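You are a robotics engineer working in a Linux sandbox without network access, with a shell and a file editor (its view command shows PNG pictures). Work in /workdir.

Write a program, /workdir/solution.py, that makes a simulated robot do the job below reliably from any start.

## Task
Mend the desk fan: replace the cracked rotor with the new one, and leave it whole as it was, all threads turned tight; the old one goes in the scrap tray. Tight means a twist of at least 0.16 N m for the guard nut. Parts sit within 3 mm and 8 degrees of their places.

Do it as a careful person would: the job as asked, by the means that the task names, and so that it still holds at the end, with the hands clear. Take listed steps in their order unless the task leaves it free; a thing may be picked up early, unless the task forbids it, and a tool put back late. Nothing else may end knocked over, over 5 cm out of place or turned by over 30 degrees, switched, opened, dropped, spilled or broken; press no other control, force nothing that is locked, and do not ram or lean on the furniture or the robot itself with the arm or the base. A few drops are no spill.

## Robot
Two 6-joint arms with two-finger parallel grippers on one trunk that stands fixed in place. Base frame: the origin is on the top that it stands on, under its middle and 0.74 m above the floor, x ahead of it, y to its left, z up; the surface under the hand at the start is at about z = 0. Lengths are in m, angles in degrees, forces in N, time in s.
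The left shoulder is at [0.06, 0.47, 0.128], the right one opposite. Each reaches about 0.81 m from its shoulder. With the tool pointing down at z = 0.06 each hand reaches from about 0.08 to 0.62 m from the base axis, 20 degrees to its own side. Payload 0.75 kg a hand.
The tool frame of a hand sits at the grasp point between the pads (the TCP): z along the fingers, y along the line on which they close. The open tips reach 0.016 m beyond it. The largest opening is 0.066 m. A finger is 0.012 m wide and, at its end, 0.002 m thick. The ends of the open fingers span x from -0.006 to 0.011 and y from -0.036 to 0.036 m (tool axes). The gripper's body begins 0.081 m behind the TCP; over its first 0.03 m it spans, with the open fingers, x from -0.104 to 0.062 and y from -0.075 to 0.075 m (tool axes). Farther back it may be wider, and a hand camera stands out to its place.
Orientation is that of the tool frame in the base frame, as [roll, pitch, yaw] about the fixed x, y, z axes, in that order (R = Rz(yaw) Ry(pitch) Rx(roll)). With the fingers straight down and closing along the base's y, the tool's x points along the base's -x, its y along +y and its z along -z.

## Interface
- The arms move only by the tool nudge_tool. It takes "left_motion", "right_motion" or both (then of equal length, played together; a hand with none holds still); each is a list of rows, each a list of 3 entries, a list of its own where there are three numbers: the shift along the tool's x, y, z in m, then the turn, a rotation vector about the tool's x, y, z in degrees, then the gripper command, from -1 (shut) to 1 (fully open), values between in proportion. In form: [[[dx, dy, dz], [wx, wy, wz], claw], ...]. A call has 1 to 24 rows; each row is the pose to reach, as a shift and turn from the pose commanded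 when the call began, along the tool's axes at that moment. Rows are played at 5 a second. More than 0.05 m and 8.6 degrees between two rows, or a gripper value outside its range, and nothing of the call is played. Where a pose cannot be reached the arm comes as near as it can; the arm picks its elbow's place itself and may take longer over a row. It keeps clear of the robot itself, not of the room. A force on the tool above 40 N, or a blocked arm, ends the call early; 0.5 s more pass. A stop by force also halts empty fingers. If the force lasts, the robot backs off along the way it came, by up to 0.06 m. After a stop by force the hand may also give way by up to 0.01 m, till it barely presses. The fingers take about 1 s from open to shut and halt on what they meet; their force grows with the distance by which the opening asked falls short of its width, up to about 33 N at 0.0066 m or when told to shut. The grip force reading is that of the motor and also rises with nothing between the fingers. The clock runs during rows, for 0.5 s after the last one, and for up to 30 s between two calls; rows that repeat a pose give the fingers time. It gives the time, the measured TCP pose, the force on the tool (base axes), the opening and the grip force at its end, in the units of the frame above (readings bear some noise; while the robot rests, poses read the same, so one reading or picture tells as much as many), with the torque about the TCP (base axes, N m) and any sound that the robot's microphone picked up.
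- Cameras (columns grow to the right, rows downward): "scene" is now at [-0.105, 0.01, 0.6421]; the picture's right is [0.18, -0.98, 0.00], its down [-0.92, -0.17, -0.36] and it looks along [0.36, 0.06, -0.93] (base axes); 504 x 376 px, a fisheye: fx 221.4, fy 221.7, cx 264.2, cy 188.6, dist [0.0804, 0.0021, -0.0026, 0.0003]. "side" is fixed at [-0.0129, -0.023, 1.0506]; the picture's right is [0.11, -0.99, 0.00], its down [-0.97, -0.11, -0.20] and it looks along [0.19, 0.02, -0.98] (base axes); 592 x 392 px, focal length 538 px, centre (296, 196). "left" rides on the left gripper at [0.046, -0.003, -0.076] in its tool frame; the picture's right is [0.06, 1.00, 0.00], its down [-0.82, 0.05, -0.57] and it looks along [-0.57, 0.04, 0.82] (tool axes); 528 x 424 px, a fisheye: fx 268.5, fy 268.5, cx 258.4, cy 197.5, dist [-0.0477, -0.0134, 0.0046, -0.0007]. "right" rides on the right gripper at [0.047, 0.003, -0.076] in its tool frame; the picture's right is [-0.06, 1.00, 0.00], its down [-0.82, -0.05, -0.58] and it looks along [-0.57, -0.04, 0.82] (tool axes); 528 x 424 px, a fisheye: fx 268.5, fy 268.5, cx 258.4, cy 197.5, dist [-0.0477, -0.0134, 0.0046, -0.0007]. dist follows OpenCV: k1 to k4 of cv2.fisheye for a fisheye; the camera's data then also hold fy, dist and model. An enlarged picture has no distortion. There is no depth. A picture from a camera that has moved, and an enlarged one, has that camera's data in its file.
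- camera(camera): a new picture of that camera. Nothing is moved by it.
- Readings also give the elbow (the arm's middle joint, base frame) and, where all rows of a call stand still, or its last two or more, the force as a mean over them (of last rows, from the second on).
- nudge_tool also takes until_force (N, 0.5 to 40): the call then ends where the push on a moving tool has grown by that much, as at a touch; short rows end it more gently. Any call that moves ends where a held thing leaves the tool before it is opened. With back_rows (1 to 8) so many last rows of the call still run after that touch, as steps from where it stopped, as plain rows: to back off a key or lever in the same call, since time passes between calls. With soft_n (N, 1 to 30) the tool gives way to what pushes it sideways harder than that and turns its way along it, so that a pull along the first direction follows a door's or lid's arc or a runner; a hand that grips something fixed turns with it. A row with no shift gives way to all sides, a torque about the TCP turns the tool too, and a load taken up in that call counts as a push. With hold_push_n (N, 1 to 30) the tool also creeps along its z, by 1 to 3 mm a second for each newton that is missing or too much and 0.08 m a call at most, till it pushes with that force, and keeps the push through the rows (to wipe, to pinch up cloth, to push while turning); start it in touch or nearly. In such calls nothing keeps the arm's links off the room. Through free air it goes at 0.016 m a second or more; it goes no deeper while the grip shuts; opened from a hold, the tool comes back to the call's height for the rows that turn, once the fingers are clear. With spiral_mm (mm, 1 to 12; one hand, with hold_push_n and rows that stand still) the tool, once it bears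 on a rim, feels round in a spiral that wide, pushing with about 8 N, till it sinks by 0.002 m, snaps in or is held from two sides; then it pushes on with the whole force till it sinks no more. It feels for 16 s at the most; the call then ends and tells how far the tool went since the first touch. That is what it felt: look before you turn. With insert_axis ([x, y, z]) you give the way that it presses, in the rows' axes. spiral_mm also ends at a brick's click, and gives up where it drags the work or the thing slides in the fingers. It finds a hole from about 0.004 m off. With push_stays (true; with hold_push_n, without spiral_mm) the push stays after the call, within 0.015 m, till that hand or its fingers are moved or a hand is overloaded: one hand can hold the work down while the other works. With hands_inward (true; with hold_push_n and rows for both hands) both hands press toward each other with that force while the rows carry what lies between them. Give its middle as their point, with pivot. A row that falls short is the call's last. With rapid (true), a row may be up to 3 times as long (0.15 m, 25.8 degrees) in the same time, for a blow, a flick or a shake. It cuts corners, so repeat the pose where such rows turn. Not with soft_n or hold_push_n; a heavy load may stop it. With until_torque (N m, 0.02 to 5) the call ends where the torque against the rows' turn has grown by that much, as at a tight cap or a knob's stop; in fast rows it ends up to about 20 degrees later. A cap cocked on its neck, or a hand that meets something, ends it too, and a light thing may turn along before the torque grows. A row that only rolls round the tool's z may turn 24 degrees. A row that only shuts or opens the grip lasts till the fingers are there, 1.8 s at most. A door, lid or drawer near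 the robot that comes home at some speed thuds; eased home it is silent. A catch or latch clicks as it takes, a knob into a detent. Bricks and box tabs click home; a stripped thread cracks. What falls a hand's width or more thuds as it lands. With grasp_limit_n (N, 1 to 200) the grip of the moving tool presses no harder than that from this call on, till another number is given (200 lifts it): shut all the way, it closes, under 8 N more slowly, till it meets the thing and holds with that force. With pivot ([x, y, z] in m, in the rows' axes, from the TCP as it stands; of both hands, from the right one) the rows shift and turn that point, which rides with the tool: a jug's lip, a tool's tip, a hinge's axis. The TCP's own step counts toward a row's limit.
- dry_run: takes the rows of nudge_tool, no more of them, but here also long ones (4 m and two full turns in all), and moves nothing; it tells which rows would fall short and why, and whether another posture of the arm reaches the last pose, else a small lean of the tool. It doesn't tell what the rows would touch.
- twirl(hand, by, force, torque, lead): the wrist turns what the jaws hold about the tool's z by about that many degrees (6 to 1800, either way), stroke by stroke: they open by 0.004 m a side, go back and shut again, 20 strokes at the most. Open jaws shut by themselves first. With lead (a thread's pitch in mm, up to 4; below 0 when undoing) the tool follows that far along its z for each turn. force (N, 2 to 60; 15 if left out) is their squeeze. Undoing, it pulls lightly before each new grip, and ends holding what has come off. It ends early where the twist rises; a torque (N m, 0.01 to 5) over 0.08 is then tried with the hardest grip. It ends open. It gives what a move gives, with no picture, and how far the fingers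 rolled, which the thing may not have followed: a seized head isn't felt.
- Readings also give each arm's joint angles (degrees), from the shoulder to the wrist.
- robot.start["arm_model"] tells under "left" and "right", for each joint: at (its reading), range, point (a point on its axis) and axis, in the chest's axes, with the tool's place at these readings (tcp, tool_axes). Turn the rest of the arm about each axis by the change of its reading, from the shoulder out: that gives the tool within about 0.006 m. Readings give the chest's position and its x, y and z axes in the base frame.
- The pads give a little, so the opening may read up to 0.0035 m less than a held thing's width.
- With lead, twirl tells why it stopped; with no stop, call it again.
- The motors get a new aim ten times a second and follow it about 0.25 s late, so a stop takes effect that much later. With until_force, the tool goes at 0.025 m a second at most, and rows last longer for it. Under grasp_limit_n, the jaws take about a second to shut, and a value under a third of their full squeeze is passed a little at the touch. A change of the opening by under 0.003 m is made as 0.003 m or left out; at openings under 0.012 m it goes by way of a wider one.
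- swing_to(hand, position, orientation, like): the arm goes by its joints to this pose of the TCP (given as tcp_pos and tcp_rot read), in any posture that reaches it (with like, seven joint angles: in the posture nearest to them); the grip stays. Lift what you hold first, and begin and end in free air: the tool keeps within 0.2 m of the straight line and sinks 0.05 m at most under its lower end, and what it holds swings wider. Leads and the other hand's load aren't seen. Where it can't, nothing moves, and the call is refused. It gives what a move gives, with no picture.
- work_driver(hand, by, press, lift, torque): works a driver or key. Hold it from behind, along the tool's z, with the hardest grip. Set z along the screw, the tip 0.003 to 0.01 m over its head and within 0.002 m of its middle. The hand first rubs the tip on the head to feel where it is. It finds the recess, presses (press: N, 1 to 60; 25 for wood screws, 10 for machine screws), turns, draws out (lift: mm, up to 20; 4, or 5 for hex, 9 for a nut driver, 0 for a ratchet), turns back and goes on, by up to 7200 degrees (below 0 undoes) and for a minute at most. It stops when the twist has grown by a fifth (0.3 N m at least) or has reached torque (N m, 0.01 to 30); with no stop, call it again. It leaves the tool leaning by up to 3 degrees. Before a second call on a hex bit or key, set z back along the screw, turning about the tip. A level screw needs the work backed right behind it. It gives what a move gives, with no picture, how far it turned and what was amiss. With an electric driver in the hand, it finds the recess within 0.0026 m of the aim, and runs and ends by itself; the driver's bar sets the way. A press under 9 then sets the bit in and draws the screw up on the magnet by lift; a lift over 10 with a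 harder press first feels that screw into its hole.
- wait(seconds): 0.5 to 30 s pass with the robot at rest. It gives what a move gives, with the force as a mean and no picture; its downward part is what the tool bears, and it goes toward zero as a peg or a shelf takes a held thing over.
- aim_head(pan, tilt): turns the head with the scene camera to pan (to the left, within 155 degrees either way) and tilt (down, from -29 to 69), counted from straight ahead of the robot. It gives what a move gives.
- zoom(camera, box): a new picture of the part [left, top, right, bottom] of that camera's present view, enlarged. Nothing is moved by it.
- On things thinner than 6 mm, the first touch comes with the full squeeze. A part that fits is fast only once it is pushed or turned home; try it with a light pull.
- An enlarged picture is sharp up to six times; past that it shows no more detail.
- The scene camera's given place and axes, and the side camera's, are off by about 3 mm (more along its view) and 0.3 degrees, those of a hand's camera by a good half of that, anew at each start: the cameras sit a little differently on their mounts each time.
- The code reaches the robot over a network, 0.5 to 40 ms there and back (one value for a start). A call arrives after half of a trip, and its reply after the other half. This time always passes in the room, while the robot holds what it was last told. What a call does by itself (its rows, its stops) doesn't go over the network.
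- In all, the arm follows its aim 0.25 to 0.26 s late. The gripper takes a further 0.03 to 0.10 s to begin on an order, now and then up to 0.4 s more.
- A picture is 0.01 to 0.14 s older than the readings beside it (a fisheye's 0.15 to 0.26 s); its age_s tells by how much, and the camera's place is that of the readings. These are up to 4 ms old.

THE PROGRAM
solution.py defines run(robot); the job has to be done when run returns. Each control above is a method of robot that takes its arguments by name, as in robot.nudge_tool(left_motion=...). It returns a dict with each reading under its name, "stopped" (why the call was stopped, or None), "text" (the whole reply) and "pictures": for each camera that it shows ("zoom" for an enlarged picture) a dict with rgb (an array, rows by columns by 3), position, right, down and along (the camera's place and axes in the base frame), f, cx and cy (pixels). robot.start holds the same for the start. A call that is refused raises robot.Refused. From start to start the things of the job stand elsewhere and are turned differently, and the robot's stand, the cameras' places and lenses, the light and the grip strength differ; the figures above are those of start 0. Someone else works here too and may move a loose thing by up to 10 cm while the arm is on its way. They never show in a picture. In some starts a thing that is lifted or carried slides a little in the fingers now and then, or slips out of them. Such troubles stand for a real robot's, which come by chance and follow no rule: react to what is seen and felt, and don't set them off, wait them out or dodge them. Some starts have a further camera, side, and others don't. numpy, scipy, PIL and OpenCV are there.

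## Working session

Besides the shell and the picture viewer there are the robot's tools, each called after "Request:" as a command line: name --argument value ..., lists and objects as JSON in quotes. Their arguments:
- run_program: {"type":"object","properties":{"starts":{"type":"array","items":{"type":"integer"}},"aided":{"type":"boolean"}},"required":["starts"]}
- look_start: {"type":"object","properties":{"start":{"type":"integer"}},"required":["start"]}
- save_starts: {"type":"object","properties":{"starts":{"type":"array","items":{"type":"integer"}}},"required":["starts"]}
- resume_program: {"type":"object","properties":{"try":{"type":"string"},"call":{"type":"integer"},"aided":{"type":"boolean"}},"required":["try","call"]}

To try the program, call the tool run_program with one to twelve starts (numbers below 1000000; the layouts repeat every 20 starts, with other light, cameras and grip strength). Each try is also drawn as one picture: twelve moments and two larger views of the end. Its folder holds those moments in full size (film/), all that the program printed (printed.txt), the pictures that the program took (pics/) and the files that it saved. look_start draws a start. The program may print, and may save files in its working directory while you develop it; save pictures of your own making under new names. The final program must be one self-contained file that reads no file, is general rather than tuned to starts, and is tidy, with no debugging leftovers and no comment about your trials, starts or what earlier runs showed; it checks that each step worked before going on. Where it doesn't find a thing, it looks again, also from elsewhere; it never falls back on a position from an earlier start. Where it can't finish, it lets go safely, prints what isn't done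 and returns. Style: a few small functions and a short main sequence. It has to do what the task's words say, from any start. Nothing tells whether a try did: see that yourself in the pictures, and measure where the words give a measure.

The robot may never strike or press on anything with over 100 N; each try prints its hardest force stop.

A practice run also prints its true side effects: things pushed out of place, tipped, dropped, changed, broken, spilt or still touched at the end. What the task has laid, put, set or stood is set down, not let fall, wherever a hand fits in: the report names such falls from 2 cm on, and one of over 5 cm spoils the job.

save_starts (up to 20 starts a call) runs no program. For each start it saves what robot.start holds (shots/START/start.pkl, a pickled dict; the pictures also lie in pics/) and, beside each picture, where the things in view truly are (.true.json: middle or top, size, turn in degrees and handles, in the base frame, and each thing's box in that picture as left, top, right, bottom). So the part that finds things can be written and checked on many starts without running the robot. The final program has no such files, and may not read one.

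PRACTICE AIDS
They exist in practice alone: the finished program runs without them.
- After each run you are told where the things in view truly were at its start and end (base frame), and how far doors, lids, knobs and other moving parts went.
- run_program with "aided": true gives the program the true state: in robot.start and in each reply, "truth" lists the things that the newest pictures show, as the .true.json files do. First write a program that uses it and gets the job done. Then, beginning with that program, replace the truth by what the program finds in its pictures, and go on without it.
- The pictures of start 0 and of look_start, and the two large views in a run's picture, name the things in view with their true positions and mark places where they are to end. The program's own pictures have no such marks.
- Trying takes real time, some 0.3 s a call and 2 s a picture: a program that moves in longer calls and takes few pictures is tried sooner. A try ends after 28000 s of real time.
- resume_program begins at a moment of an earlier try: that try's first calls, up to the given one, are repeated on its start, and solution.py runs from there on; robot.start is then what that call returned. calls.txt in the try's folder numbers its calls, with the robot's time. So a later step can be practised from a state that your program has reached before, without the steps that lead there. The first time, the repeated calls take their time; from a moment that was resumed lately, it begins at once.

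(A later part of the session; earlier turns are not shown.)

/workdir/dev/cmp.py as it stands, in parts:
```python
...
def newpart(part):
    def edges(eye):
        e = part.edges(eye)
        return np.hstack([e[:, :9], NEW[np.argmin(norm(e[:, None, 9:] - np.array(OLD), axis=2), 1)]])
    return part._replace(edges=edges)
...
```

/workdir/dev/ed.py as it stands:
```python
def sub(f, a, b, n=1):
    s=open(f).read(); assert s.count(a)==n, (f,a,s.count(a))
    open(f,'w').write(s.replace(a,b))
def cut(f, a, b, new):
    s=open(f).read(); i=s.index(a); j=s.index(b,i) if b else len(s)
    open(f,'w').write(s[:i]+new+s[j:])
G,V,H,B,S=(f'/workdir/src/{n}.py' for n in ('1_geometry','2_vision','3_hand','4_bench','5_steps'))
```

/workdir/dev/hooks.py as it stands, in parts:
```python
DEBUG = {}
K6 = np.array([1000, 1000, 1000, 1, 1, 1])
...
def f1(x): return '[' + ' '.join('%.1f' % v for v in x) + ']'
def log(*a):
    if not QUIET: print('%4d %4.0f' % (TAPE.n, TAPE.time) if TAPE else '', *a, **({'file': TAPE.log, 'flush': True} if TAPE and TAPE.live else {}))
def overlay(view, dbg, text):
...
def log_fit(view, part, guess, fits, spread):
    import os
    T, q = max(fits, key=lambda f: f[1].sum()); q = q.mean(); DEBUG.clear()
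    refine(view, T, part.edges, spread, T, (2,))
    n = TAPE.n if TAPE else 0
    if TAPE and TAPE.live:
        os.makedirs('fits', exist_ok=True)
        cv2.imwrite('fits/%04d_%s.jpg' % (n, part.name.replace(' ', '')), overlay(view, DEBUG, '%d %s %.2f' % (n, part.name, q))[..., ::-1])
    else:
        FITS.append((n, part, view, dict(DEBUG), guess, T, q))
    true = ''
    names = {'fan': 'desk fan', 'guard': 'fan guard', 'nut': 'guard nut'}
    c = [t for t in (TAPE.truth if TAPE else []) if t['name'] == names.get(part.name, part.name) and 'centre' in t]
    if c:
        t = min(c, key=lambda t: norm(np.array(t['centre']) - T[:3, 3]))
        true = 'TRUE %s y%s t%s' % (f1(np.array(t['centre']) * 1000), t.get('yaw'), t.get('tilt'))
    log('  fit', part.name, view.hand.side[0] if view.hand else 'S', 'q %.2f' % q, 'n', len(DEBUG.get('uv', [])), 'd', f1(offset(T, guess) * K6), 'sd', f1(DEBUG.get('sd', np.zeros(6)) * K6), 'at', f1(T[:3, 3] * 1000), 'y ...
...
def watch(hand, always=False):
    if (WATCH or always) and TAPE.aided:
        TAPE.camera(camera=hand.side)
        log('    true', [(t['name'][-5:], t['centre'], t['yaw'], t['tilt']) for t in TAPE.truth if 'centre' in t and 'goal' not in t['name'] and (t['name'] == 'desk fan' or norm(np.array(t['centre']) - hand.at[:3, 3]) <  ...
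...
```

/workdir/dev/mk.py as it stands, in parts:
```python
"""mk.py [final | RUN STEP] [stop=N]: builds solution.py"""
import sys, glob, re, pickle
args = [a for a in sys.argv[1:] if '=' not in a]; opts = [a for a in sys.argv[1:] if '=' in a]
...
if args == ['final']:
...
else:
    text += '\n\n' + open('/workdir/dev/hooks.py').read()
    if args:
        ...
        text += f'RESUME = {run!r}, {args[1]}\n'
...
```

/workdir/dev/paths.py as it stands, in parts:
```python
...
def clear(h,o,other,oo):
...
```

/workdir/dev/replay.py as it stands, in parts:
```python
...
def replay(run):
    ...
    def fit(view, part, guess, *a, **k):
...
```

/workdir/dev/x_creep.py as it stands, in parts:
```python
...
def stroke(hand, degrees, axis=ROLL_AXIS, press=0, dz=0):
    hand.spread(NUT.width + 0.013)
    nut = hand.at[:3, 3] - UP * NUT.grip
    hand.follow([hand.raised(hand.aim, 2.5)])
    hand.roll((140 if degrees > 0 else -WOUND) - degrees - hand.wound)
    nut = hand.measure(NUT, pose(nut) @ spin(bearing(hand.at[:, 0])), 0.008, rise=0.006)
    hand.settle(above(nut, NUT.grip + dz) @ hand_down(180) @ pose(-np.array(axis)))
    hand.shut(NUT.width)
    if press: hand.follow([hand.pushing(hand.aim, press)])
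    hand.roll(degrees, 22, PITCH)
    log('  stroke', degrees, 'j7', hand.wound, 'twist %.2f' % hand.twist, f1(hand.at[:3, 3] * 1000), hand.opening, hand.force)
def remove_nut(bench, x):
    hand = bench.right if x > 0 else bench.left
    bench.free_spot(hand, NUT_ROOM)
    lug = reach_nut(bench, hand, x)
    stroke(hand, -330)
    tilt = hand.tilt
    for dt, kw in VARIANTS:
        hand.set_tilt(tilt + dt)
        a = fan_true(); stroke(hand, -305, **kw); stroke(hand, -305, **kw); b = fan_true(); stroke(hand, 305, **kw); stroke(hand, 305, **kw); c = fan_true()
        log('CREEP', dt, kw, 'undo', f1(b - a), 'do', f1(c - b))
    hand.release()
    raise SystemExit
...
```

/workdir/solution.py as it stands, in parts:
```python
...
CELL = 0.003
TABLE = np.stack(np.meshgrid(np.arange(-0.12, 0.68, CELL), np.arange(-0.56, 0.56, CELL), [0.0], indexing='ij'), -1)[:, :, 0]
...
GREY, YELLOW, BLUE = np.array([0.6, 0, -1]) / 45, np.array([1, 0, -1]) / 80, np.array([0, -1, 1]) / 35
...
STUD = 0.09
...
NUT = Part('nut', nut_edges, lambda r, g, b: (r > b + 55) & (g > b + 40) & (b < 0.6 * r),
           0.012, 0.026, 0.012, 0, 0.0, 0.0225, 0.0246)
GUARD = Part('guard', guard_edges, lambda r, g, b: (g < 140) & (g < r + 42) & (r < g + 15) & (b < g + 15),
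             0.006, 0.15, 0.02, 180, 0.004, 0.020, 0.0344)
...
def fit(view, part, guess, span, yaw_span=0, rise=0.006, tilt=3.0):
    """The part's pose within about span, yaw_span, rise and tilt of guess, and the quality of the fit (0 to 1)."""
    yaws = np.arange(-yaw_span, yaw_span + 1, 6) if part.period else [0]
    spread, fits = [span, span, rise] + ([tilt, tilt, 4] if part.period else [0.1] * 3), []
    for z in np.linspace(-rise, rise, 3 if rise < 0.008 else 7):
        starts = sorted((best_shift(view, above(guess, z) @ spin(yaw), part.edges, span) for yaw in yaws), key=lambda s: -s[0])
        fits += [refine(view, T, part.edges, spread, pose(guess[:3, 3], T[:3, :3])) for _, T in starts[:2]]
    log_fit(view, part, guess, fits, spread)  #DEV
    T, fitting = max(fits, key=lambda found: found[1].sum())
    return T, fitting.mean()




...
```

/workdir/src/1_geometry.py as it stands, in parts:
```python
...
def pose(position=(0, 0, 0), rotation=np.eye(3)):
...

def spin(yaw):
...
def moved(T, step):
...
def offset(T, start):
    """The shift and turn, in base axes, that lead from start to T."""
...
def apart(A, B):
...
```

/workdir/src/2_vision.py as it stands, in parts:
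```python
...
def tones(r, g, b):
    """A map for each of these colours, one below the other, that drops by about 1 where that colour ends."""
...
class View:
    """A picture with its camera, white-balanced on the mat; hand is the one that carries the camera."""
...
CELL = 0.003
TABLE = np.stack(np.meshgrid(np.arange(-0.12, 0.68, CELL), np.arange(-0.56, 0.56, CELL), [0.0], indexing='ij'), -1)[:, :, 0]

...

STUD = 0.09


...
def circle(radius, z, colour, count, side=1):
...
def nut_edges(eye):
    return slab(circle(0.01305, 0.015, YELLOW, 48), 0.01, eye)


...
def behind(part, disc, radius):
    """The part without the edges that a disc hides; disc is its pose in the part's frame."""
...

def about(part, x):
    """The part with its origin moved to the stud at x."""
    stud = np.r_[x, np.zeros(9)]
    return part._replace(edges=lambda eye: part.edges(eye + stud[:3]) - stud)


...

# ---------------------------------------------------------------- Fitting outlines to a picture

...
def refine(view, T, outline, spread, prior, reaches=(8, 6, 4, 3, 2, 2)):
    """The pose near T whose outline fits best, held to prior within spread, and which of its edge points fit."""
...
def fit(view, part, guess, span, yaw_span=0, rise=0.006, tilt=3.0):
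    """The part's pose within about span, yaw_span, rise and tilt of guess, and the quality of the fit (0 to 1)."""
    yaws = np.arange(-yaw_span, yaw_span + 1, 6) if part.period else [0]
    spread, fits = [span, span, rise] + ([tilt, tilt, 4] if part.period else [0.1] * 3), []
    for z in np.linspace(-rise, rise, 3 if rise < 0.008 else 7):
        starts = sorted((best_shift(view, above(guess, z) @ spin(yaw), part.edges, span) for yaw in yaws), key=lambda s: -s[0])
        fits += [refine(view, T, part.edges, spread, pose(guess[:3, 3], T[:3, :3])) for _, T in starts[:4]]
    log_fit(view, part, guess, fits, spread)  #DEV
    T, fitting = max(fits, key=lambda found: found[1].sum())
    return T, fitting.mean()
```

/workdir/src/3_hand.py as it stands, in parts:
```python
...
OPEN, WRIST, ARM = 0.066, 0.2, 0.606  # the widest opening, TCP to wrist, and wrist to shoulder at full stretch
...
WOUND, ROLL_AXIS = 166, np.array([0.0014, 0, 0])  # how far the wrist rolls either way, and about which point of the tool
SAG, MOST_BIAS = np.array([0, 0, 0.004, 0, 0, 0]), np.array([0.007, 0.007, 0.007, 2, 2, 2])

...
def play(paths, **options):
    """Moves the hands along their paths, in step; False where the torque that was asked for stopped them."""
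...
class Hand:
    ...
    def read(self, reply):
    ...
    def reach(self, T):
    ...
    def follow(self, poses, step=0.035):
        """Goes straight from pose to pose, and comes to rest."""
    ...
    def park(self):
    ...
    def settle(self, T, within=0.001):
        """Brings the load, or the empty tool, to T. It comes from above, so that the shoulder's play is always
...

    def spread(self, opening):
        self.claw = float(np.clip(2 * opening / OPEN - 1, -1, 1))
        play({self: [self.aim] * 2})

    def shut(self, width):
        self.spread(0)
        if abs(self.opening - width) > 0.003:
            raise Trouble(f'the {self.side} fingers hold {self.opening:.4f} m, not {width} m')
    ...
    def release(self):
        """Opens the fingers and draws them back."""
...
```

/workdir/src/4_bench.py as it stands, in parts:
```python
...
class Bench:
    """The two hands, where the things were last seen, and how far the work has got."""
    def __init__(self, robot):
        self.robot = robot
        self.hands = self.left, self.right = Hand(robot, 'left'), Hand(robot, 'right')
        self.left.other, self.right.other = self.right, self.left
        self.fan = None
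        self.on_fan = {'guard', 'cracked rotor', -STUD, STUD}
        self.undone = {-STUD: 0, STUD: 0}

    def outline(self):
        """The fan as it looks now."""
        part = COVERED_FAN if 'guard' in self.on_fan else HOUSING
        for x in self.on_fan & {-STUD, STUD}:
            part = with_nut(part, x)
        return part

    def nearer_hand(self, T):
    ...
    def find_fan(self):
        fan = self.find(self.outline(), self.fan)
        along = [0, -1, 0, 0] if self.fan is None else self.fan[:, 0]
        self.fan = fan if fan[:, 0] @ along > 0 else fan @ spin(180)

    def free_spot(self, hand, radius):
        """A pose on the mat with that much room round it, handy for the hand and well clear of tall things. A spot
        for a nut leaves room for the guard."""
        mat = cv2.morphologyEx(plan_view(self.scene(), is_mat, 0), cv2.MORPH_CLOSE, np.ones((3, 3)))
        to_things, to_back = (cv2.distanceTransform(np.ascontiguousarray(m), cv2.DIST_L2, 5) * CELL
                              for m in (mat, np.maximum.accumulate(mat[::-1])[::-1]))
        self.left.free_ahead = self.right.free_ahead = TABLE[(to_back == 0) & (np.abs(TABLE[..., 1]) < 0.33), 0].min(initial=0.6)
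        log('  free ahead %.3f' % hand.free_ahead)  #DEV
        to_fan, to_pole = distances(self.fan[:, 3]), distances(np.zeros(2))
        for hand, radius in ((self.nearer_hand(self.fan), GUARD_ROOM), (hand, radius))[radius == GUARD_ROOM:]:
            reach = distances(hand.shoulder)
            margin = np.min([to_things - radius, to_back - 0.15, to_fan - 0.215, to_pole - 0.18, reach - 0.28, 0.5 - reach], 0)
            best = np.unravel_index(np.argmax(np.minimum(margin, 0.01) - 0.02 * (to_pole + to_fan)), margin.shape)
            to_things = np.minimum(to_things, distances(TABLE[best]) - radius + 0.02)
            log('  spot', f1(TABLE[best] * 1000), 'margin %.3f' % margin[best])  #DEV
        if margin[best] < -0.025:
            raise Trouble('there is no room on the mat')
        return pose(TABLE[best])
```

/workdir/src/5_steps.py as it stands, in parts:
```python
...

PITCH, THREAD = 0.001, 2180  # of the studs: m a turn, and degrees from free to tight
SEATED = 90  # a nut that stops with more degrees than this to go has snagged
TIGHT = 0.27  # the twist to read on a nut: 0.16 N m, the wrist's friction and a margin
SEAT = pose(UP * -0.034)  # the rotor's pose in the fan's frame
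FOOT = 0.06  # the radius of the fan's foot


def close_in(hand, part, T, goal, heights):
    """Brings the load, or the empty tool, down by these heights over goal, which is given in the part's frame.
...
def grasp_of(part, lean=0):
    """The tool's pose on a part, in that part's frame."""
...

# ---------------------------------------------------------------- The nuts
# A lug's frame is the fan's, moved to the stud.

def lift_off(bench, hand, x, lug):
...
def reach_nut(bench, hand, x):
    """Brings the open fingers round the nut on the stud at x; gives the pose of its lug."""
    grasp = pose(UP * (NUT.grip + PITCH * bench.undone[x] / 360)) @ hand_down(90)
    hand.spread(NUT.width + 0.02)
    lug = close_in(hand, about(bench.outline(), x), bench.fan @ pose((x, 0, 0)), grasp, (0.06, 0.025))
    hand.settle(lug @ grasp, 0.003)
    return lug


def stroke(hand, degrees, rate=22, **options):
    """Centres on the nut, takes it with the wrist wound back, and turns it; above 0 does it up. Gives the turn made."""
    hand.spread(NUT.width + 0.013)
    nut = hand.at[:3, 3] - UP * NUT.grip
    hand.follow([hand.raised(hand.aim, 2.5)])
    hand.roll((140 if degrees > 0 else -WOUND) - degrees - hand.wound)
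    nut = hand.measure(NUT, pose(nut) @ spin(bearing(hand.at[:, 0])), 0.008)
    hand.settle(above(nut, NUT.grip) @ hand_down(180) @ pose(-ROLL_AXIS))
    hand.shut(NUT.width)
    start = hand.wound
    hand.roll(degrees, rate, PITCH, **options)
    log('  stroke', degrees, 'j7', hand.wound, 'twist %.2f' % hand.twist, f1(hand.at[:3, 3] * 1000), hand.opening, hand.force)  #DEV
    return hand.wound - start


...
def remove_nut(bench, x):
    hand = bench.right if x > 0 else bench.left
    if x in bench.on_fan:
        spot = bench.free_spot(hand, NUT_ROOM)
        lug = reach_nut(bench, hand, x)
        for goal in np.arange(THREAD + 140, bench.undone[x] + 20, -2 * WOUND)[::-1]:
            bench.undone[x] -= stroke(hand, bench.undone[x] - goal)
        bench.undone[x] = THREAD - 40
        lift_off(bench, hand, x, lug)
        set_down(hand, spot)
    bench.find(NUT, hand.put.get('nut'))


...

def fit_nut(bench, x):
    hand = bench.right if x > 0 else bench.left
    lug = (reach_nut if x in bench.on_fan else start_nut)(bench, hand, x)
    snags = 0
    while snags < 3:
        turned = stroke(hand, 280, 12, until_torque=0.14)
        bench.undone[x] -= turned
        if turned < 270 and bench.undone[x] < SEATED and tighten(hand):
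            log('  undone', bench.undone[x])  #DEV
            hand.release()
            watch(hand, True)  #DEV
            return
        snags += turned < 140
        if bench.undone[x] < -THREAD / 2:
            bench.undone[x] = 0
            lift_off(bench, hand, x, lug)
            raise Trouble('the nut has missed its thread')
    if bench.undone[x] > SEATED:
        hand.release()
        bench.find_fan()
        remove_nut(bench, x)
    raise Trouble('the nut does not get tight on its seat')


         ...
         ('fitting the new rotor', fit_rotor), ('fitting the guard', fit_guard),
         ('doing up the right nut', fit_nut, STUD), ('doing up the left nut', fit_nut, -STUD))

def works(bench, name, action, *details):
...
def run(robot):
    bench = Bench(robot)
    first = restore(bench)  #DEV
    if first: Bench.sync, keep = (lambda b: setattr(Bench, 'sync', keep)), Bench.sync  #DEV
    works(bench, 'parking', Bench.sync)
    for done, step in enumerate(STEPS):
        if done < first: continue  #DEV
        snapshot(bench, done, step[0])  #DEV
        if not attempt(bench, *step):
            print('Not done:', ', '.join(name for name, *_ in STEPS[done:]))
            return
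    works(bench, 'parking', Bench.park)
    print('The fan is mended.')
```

```bash
cd /workdir && cat > /tmp/e1.py <<'EOF'
exec(open('dev/ed.py').read())
sub(V, "circle(0.01305, 0.015, YELLOW, 48)", "circle(0.0132, 0.015, YELLOW, 48)")
sub(V, "starts[:4]", "starts[:2]")
sub(V, "np.arange(-0.12, 0.68, CELL)", "np.arange(-0.21, 0.68, CELL)")
cut(V, "def about(part, x):", "# ---------------------------------------------------------------- Fitting", '''def about(part, x, z=0.0):
    """The part with its origin moved to the stud at x, and up by z."""
    origin = np.r_[x, 0, z, np.zeros(7)]
    return part._replace(edges=lambda eye: part.edges(eye + origin[:3]) - origin)


def with_nut(part, x, height):
    """The part with a nut on the stud at x, at that height over its seat."""
    rest, nut = behind(part, pose((x, 0, height + 0.01)), 0.017), about(NUT, -x, -height)
    return part._replace(edges=lambda eye: np.vstack([rest.edges(eye), nut.edges(eye)]))


''')
sub(V, "STUD = 0.09\n", "STUD, PITCH, THREAD = 0.09, 0.001, 2180  # the studs: m from the middle, m a turn, and degrees from tight to free\n")
sub(S, "PITCH, THREAD = 0.001, 2180  # of the studs: m a turn, and degrees from free to tight\n", "")
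sub(B, "            part = with_nut(part, x)\n", "            part = with_nut(part, x, self.height(x))\n")
sub(B, '''    def outline(self):''', '''    def height(self, x):
        """How far the nut on the stud at x stands over its seat."""
        return PITCH * np.clip(self.undone[x], 0, THREAD) / 360

    def outline(self):''')
sub(B, "        self.fan = None\n", "        self.fan = self.home = None\n")
sub(B, "        self.fan = fan if fan[:, 0] @ along > 0 else fan @ spin(180)\n",
       "        self.fan = fan if fan[:, 0] @ along > 0 else fan @ spin(180)\n        self.home = self.fan if self.home is None else self.home\n")
sub(B, "to_pole - 0.18, reach - 0.28, 0.5 - reach], 0)", "to_pole - 0.18, TABLE[..., 0], reach - 0.28, 0.5 - reach], 0)")
sub(S, "NUT.grip + PITCH * bench.undone[x] / 360", "NUT.grip + bench.height(x)")

sub(H, '''    def spread(self, opening):
        self.claw = float(np.clip(2 * opening / OPEN - 1, -1, 1))
        play({self: [self.aim] * 2})

    def shut(self, width):
        self.spread(0)
''', '''    def spread(self, opening, grip=FIRM):
        self.claw = float(np.clip(2 * opening / OPEN - 1, -1, 1))
        play({self: [self.aim] * 2}, grasp_limit_n=grip)

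    def shut(self, width, grip=FIRM):
        self.spread(0, grip)
''')
sub(H, "SAG, MOST_BIAS =", "FIRM, LIGHT = 200, 3  # limits of the grip, in N\nSAG, MOST_BIAS =")
sub(S, '''def stroke(hand, degrees, rate=22, **options):
    """Centres on the nut, takes it with the wrist wound back, and turns it; above 0 does it up. Gives the turn made."""
''', '''def stroke(hand, degrees, grip, rate=22, **options):
    """Centres on the nut, takes it with the wrist wound back, and turns it; above 0 does it up. Gives the turn made.
    A light grip is enough for a nut that runs free, and does not drag the fan about."""
''')
sub(S, "    hand.shut(NUT.width)\n    start = hand.wound", "    hand.shut(NUT.width, grip)\n    start = hand.wound")
sub(S, '''        for goal in np.arange(THREAD + 140, bench.undone[x] + 20, -2 * WOUND)[::-1]:
            bench.undone[x] -= stroke(hand, bench.undone[x] - goal)
''', '''        if bench.undone[x] < SEATED:
            bench.undone[x] -= stroke(hand, -SEATED, FIRM)
        while bench.undone[x] < THREAD - WOUND:
            bench.undone[x] -= stroke(hand, -2 * WOUND, LIGHT)
        stroke(hand, max(bench.undone[x] - THREAD - 160, -2 * WOUND), FIRM)
''')
sub(S, "        turned = stroke(hand, 280, 12, until_torque=0.14)\n", "        turned = stroke(hand, 280, LIGHT if 400 < bench.undone[x] < THREAD - 400 else FIRM, 12, until_torque=0.14)\n")
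sub(S, "    log('  stroke', degrees, 'j7',", "    log('  stroke', '%.0f' % degrees, grip, 'j7',")

sub(S, '''# ---------------------------------------------------------------- The nuts
# A lug's frame is the fan's, moved to the stud.
''', '''def slide_fan(bench, goal):
    """Slides the covered fan to goal by the guard's knob."""
    hand, grasp = bench.nearer_hand(bench.fan), grasp_of(GUARD)
    hand.spread(GUARD.width + 0.022)
    fan = close_in(hand, bench.outline(), bench.fan, grasp, (0.06, 0.02))
    hand.settle(fan @ grasp)
    hand.shut(GUARD.width)
    hand.follow([moved(hand.aim, offset(goal, bench.fan))], 0.004)
    log('  slid', f1(offset(goal, bench.fan) * K6), f1(offset(hand.at, fan @ grasp) * K6), hand.force)  #DEV
    watch(hand, True)  #DEV
    hand.release()
    bench.find_fan()


def put_back(bench):
    """Slides the fan back to where it stood, if the work has moved it much."""
    if apart(bench.fan, bench.home) > 0.025 or norm(offset(bench.fan, bench.home)[3:]) > 15:
        slide_fan(bench, bench.home)
    bench.park()


# ---------------------------------------------------------------- The nuts
# A lug's frame is the fan's, moved to the stud.

def hand_for(bench, x):
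    """The hand for the stud at x. If it cannot stand upright there, the fan is first shifted and turned toward it."""
    hand = bench.right if x > 0 else bench.left
    lug = bench.fan @ pose((x, 0, 0))
    if hand.reach(lug) > FARTHEST:
        pull = (hand.shoulder - lug[:3, 3]) * [1, 1, 0] * (1 - (FARTHEST - 0.02) / hand.reach(lug))
        swing = np.degrees(np.cross(lug[:3, 0], pull) / x)
        slide_fan(bench, moved(bench.fan, np.r_[0.7 * pull, 0.4 * swing]))
    return hand

''')
sub(S, "def remove_nut(bench, x):\n    hand = bench.right if x > 0 else bench.left\n", "def remove_nut(bench, x):\n    hand = hand_for(bench, x)\n")
sub(S, "def fit_nut(bench, x):\n    hand = bench.right if x > 0 else bench.left\n", "def fit_nut(bench, x):\n    hand = hand_for(bench, x)\n")
sub(S, "FOOT = 0.06  # the radius of the fan's foot\n", "FOOT = 0.06  # the radius of the fan's foot\nFARTHEST = 0.545  # from its shoulder, of a hand that stands upright on a nut\n")
sub(S, "('doing up the left nut', fit_nut, -STUD))", "('doing up the left nut', fit_nut, -STUD),\n         ('leaving the fan in its place', put_back))")
sub(S, "    works(bench, 'parking', Bench.park)\n", "")
EOF
python3 /tmp/e1.py && python3 dev/mk.py && timeout 550 python3 dev/cmp.py 045_start14 045_start12 045_start10 2>&1 | tail -70
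```

```text
  97 nut q 0.92 -> 0.96 d [-0.7 0.3 1.9 0.0 -0.0 -0.0] old d [-1.8 -0.5 0.7 -0.0 0.0 -0.0]
  164 fan q 0.88 -> 0.80 d [6.7 -0.3 0.0 0.0 -0.1 -4.3] old d [-1.4 -0.3 0.4 -0.2 -0.7 17.7]
  418 nut q 0.92 -> 0.98 d [-0.6 0.3 1.7 0.0 -0.0 -0.0] old d [-1.8 -0.5 0.7 -0.0 0.0 -0.0]
  422 nut q 0.98 -> 1.00 d [-0.3 -0.7 2.2 -0.0 -0.0 -0.0] old d [3.1 0.8 -5.2 0.0 -0.0 0.0]
  534 nut q 1.00 -> 1.00 d [0.1 0.6 1.7 0.0 -0.0 -0.0] old d [-3.6 -1.7 -1.2 -0.0 -0.0 -0.0]
  556 nut q 0.52 -> 1.00 d [0.1 -0.0 0.2 -0.0 -0.0 -0.0] old d [0.1 -0.1 0.5 0.0 0.0 0.0]
  556 nut q 0.52 -> 1.00 d [0.7 -1.1 4.1 0.0 0.0 -0.0] old d [-0.1 0.4 -1.2 0.0 0.0 0.0]
  556 nut q 0.54 -> 1.00 d [0.2 -0.0 0.3 -0.0 0.0 0.0] old d [0.5 -0.8 0.9 -0.0 -0.0 0.0]
  556 nut q 0.31 -> 0.41 d [1.5 -2.6 9.0 0.0 0.0 -0.0] old d [0.2 -0.1 -0.9 0.0 0.0 0.0]
  556 nut q 0.54 -> 1.00 d [0.5 -0.5 2.1 -0.0 0.0 0.0] old d [0.7 -0.8 0.2 0.0 0.0 0.0]
  593 nut q 0.50 -> 0.96 d [-0.1 -0.3 1.0 0.0 0.0 -0.0] old d [1.5 0.4 2.0 -0.0 0.0 -0.0]
  600 nut q 0.49 -> 0.98 d [-0.0 -0.4 1.2 0.0 0.0 -0.0] old d [1.5 0.5 1.4 -0.0 -0.0 -0.0]
  607 nut q 0.45 -> 0.98 d [-0.0 -0.4 1.2 -0.0 0.0 -0.0] old d [1.3 0.0 0.5 -0.0 -0.0 -0.0]
  614 nut q 0.43 -> 0.95 d [0.1 -0.3 1.1 -0.0 0.0 -0.0] old d [0.5 0.3 0.4 -0.0 0.0 -0.0]
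  621 nut q 0.42 -> 0.98 d [0.0 -0.2 0.6 0.0 0.0 -0.0] old d [1.8 0.4 1.0 0.0 0.0 -0.0]
  644 nut q 0.47 -> 0.98 d [-0.1 0.1 -0.3 -0.0 0.0 0.0] old d [1.6 -1.3 0.3 0.0 -0.0 -0.0]
045_start14
    cracked rotor 5 mean [ 0.79  0.79  0.   -0.   -0.  ] sd [0. 0. 0.]
    fan 43 mean [ 0.83  0.84  0.45 -0.11  0.06] sd [2.1  0.77 0.25]
    guard 13 mean [ 0.86  0.9   0.01  0.01 -0.  ] sd [0.04 0.02 0.02]
    new rotor 8 mean [ 0.97  0.97 -0.   -0.   -0.  ] sd [0. 0. 0.]
    nut 58 mean [ 0.88  0.98  0.05 -0.09  0.88] sd [0.28 0.42 1.25]
    scrap tray 3 mean [ 0.89  0.88 -0.03 -0.01  0.02] sd [0.02 0.01 0.01]
Trouble in fitting the guard: the guard stands on its studs
Trouble in doing up the right nut: the nut is not where it was
The fan is mended.
  69 fan q 0.83 -> 0.57 d [-6.5 -1.7 0.0 -0.0 -0.0 -4.3] old d [0.6 2.2 0.1 0.7 0.2 -0.3]
  69 fan q 0.55 -> 0.40 d [-3.9 -4.0 1.5 0.7 0.1 -5.2] old d [-4.0 12.2 -1.3 1.8 -3.0 -5.5]
  95 nut q 0.08 -> 0.08 d [-0.2 0.0 0.0 -0.0 0.0 -0.0] old d [7.0 -12.0 0.5 0.0 0.0 -0.0]
  96 nut q 0.96 -> 0.98 d [-0.1 0.4 1.6 0.0 0.0 -0.0] old d [-2.6 -0.2 1.5 0.0 -0.0 -0.0]
  169 fan q 0.43 -> 0.44 d [-0.1 0.0 0.0 -0.0 -0.1 -0.0] old d [2.3 -2.2 -1.2 1.2 -2.0 18.1]
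  209 guard q 0.81 -> 0.91 d [-0.1 -0.1 -0.1 0.1 -0.2 2.7] old d [-0.0 -0.1 -0.2 0.4 -0.1 -2.4]
  392 guard q 0.69 -> 0.89 d [0.0 -0.1 -0.0 0.2 0.0 4.6] old d [-0.1 0.2 0.0 -0.2 -0.2 -4.5]
  494 nut q 0.08 -> 0.08 d [-0.0 -0.1 0.0 0.0 -0.0 -0.0] old d [6.8 -12.1 0.5 0.0 0.0 -0.0]
  495 nut q 0.92 -> 1.00 d [-0.1 0.4 1.6 0.0 0.0 -0.0] old d [-2.6 -0.2 1.6 0.0 -0.0 -0.0]
  499 nut q 0.85 -> 1.00 d [0.3 -0.5 1.7 0.0 -0.0 -0.0] old d [-17.9 17.5 -0.2 -0.0 0.0 0.0]
  502 nut q 0.00 -> 0.00 d [0.0 0.0 0.0 0.0 0.0 0.0] old d [0.0 0.0 0.0 0.0 0.0 0.0]
  516 nut q 0.00 -> 0.00 d [0.0 0.0 0.0 0.0 0.0 0.0] old d [0.0 0.0 0.0 0.0 0.0 0.0]
  517 nut q 0.90 -> 0.98 d [0.0 0.6 2.0 0.0 -0.0 -0.0] old d [-2.2 -1.5 0.9 0.0 0.0 -0.0]
  521 nut q 0.92 -> 0.96 d [0.3 -0.5 1.5 -0.0 0.0 -0.0] old d [-19.8 17.2 -0.1 0.0 0.0 0.0]
  645 nut q 0.96 -> 0.98 d [0.3 1.0 3.6 -0.0 -0.0 -0.0] old d [-1.3 6.8 1.2 -0.0 -0.0 -0.0]
045_start12
    cracked rotor 5 mean [ 0.78  0.79  0.   -0.    0.  ] sd [0. 0. 0.]
    fan 45 mean [ 0.82  0.83 -0.25 -0.13  0.11] sd [1.11 0.64 0.31]
    guard 21 mean [ 0.85  0.89 -0.   -0.02  0.01] sd [0.06 0.04 0.03]
    new rotor 8 mean [ 0.98  0.98 -0.   -0.   -0.  ] sd [0. 0. 0.]
    nut 58 mean [0.91 0.92 0.08 0.01 0.71] sd [0.14 0.26 0.55]
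    scrap tray 3 mean [ 0.89  0.89  0.   -0.01  0.  ] sd [0.01 0.01 0.02]
Trouble in fitting the guard: the guard stands on its studs
Trouble in doing up the right nut: the nut does not go on
Trouble in doing up the right nut: the nut does not go on
Trouble in doing up the right nut: the nut does not go on
Trouble in doing up the right nut: the nut does not go on
Trouble in doing up the right nut: the nut does not go on
Not done: doing up the right nut, doing up the left nut
  75 fan q 0.81 -> 0.69 d [-5.4 -0.5 0.2 -0.1 0.1 -3.6] old d [4.8 2.3 0.9 -0.1 -0.1 4.7]
  75 fan q 0.69 -> 0.51 d [0.8 -0.1 1.4 -0.3 0.3 -0.3] old d [6.5 3.2 -2.1 4.1 -2.3 -0.6]
  196 nut q 1.00 -> 1.00 d [-1.3 -1.5 2.0 0.0 -0.0 -0.0] old d [1.0 -3.1 0.8 0.0 -0.0 -0.0]
  504 nut q 0.90 -> 1.00 d [-0.5 0.2 1.4 0.0 -0.0 -0.0] old d [-4.3 -0.3 1.2 -0.0 0.0 -0.0]
  603 nut q 0.94 -> 0.98 d [-0.6 0.2 1.7 0.0 -0.0 -0.0] old d [-4.3 1.3 1.0 -0.0 0.0 -0.0]
  706 nut q 0.92 -> 0.96 d [-0.6 0.2 1.5 0.0 -0.0 -0.0] old d [-5.0 1.5 1.2 -0.0 0.0 -0.0]
  710 nut q 0.85 -> 0.96 d [-0.3 -0.7 2.0 -0.0 -0.0 -0.0] old d [5.5 -1.1 -3.7 0.0 -0.0 0.0]
  797 nut q 0.92 -> 0.96 d [-0.5 0.2 1.4 0.0 -0.0 -0.0] old d [-3.2 1.9 1.4 -0.0 0.0 -0.0]
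045_start10
    cracked rotor 5 mean [ 0.82  0.82  0.    0.   -0.  ] sd [0. 0. 0.]
    fan 90 mean [ 0.76  0.81 -0.03  0.01  0.04] sd [0.6  0.11 0.17]
    guard 21 mean [ 0.83  0.87  0.01  0.01 -0.  ] sd [0.03 0.03 0.02]
    new rotor 8 mean [ 0.93  0.93 -0.   -0.   -0.  ] sd [0. 0. 0.]
    nut 98 mean [ 0.98  0.99 -0.01 -0.05  0.58] sd [0.24 0.2  0.38]
    scrap tray 3 mean [ 0.91  0.91  0.02  0.02 -0.02] sd [0.03 0.04 0.05]
```

```bash
cd /workdir && cat > /tmp/e1.py <<'EOF'
exec(open('dev/ed.py').read())
sub(V, "circle(0.0132, 0.015, YELLOW, 48)", "circle(0.01315, 0.015, YELLOW, 48)")
sub(V, "    yaws = np.arange(-yaw_span, yaw_span + 1, 6) if part.period else [0]\n", "    yaws = np.linspace(-yaw_span, yaw_span, 1 + 2 * min(yaw_span // 3, 15)) if part.period else [0]\n")
EOF
python3 /tmp/e1.py && python3 dev/mk.py && timeout 570 python3 dev/cmp.py 045_start14 045_start12 045_start10 045_start3 2>&1 | grep -v " nut q\|Trouble"
```

```text
The fan is mended.
  70 fan q 0.89 -> 0.84 d [12.3 -5.1 -0.1 -0.0 -0.1 8.6] old d [-7.5 5.9 2.4 -0.3 -0.9 -3.7]
  164 fan q 0.88 -> 0.81 d [3.4 -0.1 -0.1 0.0 0.1 -2.1] old d [-1.4 -0.3 0.4 -0.2 -0.7 17.7]
  164 fan q 0.73 -> 0.61 d [-2.9 0.3 0.9 -0.1 -0.3 2.4] old d [12.0 -5.2 -1.3 -4.4 -3.5 13.7]
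045_start14
    cracked rotor 5 mean [ 0.79  0.8  -0.    0.   -0.  ] sd [0.03 0.01 0.01]
    fan 43 mean [ 0.83  0.84  0.3  -0.1   0.06] sd [1.98 0.77 0.27]
    guard 13 mean [ 0.86  0.9   0.01  0.01 -0.  ] sd [0.04 0.02 0.02]
    new rotor 8 mean [ 0.97  0.97  0.   -0.   -0.  ] sd [0. 0. 0.]
    nut 58 mean [ 0.88  0.98  0.05 -0.09  0.88] sd [0.28 0.42 1.25]
    scrap tray 3 mean [ 0.89  0.88 -0.03 -0.    0.01] sd [0.03 0.01 0.02]
The fan is mended.
  69 fan q 0.83 -> 0.57 d [-6.5 -1.7 0.0 -0.0 -0.0 -4.3] old d [0.6 2.2 0.1 0.7 0.2 -0.3]
  69 fan q 0.55 -> 0.41 d [-3.9 -4.1 1.5 0.7 0.1 -5.1] old d [-4.0 12.2 -1.3 1.8 -3.0 -5.5]
  169 fan q 0.43 -> 0.46 d [2.6 1.9 0.3 -0.7 0.6 -1.9] old d [2.3 -2.2 -1.2 1.2 -2.0 18.1]
  209 guard q 0.81 -> 0.91 d [-0.0 -0.1 -0.1 0.1 -0.2 2.7] old d [-0.0 -0.1 -0.2 0.4 -0.1 -2.4]
  392 guard q 0.69 -> 0.89 d [0.0 -0.1 -0.0 0.2 0.1 4.6] old d [-0.1 0.2 0.0 -0.2 -0.2 -4.5]
045_start12
    cracked rotor 5 mean [ 0.78  0.79 -0.01 -0.   -0.01] sd [0.01 0.   0.02]
    fan 45 mean [ 0.82  0.83 -0.19 -0.09  0.11] sd [1.19 0.71 0.32]
    guard 21 mean [ 0.85  0.89 -0.   -0.02  0.01] sd [0.06 0.05 0.03]
    new rotor 8 mean [ 0.98  0.98  0.   -0.   -0.  ] sd [0. 0. 0.]
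    nut 58 mean [0.91 0.92 0.08 0.01 0.71] sd [0.14 0.26 0.55]
    scrap tray 3 mean [ 0.89  0.89  0.03 -0.05 -0.  ] sd [0.05 0.06 0.02]
Not done: doing up the right nut, doing up the left nut
  75 fan q 0.81 -> 0.70 d [-5.5 -0.5 0.2 -0.1 0.1 -3.6] old d [4.8 2.3 0.9 -0.1 -0.1 4.7]
  75 fan q 0.69 -> 0.41 d [-13.2 1.6 0.4 0.1 -2.7 -7.1] old d [6.5 3.2 -2.1 4.1 -2.3 -0.6]
  171 fan q 0.64 -> 0.64 d [3.2 1.0 0.2 0.4 0.0 -2.3] old d [9.0 -2.3 -12.5 2.5 -0.1 20.7]
  246 scrap tray q 0.93 -> 0.80 d [-16.7 -13.7 21.1 -0.3 -1.6 -0.8] old d [10.3 9.4 -17.7 0.7 2.0 5.3]
  313 scrap tray q 0.93 -> 0.81 d [-16.5 -13.5 20.7 -0.2 -1.6 -0.7] old d [5.4 8.9 -18.2 0.7 2.0 5.2]
045_start10
    cracked rotor 5 mean [ 0.82  0.81 -0.02  0.   -0.01] sd [0.02 0.01 0.04]
    fan 90 mean [ 0.76  0.81 -0.15  0.04  0.03] sd [1.54 0.22 0.1 ]
    guard 21 mean [ 0.83  0.87  0.01  0.01 -0.01] sd [0.03 0.03 0.03]
    new rotor 8 mean [ 0.93  0.93 -0.    0.   -0.  ] sd [0. 0. 0.]
    nut 98 mean [ 0.98  0.99 -0.01 -0.05  0.58] sd [0.24 0.2  0.38]
    scrap tray 3 mean [  0.91   0.83 -11.06  -9.06  13.89] sd [7.84 6.45 9.93]
The fan is mended.
  70 fan q 0.86 -> 0.73 d [6.8 0.7 0.0 0.0 0.1 4.3] old d [-3.4 0.2 0.8 -0.1 0.1 -11.1]
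  70 fan q 0.74 -> 0.51 d [0.8 -0.1 1.6 -0.5 0.6 -0.6] old d [4.1 4.9 -1.9 4.9 -2.9 -12.0]
  161 fan q 0.93 -> 0.91 d [13.4 0.0 -0.2 -0.2 -0.1 -8.6] old d [-7.1 -1.5 -0.2 0.4 -0.1 4.2]
  161 fan q 0.62 -> 0.57 d [6.6 0.2 0.5 0.9 0.1 -4.5] old d [-8.1 -5.8 -13.0 2.4 1.0 4.9]
045_start3
    cracked rotor 5 mean [ 0.82  0.82 -0.   -0.   -0.01] sd [0.01 0.01 0.02]
    fan 44 mean [0.83 0.84 0.61 0.02 0.11] sd [2.4  0.13 0.33]
    guard 13 mean [ 0.89  0.93  0.    0.01 -0.02] sd [0.03 0.03 0.04]
    new rotor 8 mean [ 0.98  0.98  0.   -0.   -0.  ] sd [0. 0. 0.]
    nut 58 mean [0.96 0.98 0.03 0.02 0.53] sd [0.11 0.2  0.37]
    scrap tray 3 mean [ 1.    0.99 -0.01 -0.02  0.02] sd [0.   0.02 0.03]
```

```bash
cd /workdir && cat > /tmp/e1.py <<'EOF'
exec(open('dev/ed.py').read())
sub(V, "key=lambda found: found[1].sum())\n    return T", "key=lambda found: found[1].sum() - ((found[0] - guess)[2, 3] / rise)**2)\n    return T")
sub('/workdir/dev/hooks.py', "max(fits, key=lambda f: f[1].sum())", "max(fits, key=lambda f: f[1].sum() - ((f[0] - guess)[2, 3] / spread[2])**2)")
EOF
python3 /tmp/e1.py; sed -n '1,/^for run/p' dev/cmp.py | head -n -1 > /tmp/c.py; cat >> /tmp/c.py <<'EOF'
ims=[]
for run, N in (('045_start12', 69), ('045_start3', 70), ('045_start10', 75)):
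    k=0
    for n, view, part, guess, a, T0, q0, truth in replay(run):
        if n == N:
            v = View.__new__(View); vars(v).update(vars(view)); v.tones = tones(*cv2.split(view.rgb))
            p = newpart(part)
            T, q = fit(v, p, guess, *a)
            for TT in ((T0, T) if k == 0 else (T,)):
                DEBUG.clear(); refine(v, TT, p.edges, [.01,.01,.004,3,3,4], TT, (2,))
                ims.append(cv2.resize(overlay(v, DEBUG, '%d %.2f %.2f' % (n, q0, q)), None, fx=.55, fy=.55, interpolation=cv2.INTER_AREA))
            k+=1
cv2.imwrite('/tmp/o.png', np.vstack([np.hstack(ims[i:i+3]) for i in (0,3,6)])[..., ::-1])
EOF
python3 /tmp/c.py | tail -1
```

```text
Not done: doing up the right nut, doing up the left nut
```

View /tmp/o.png

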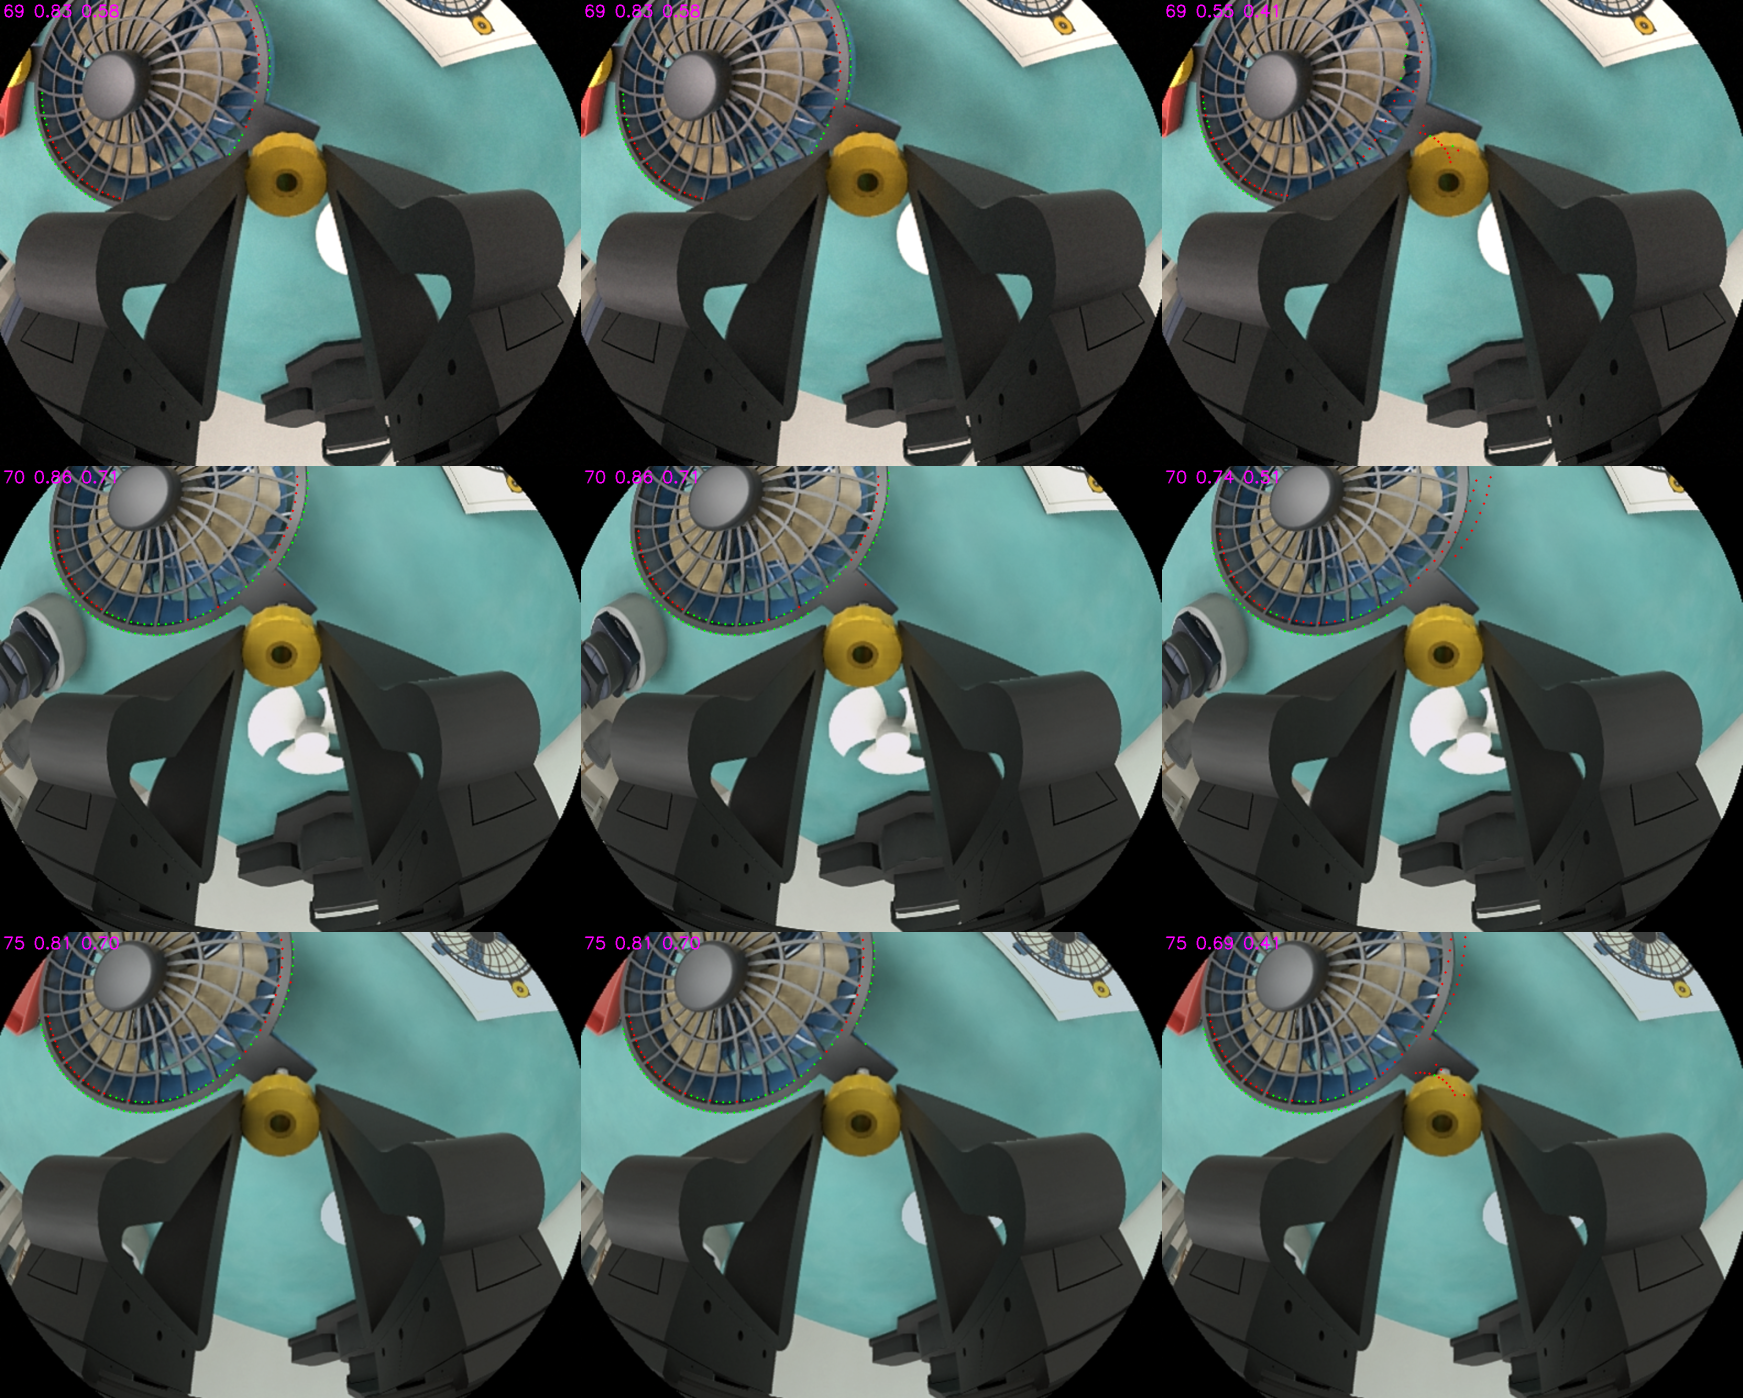

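```bash
cd /workdir && python3 dev/mk.py
```

```text
(no output)
```

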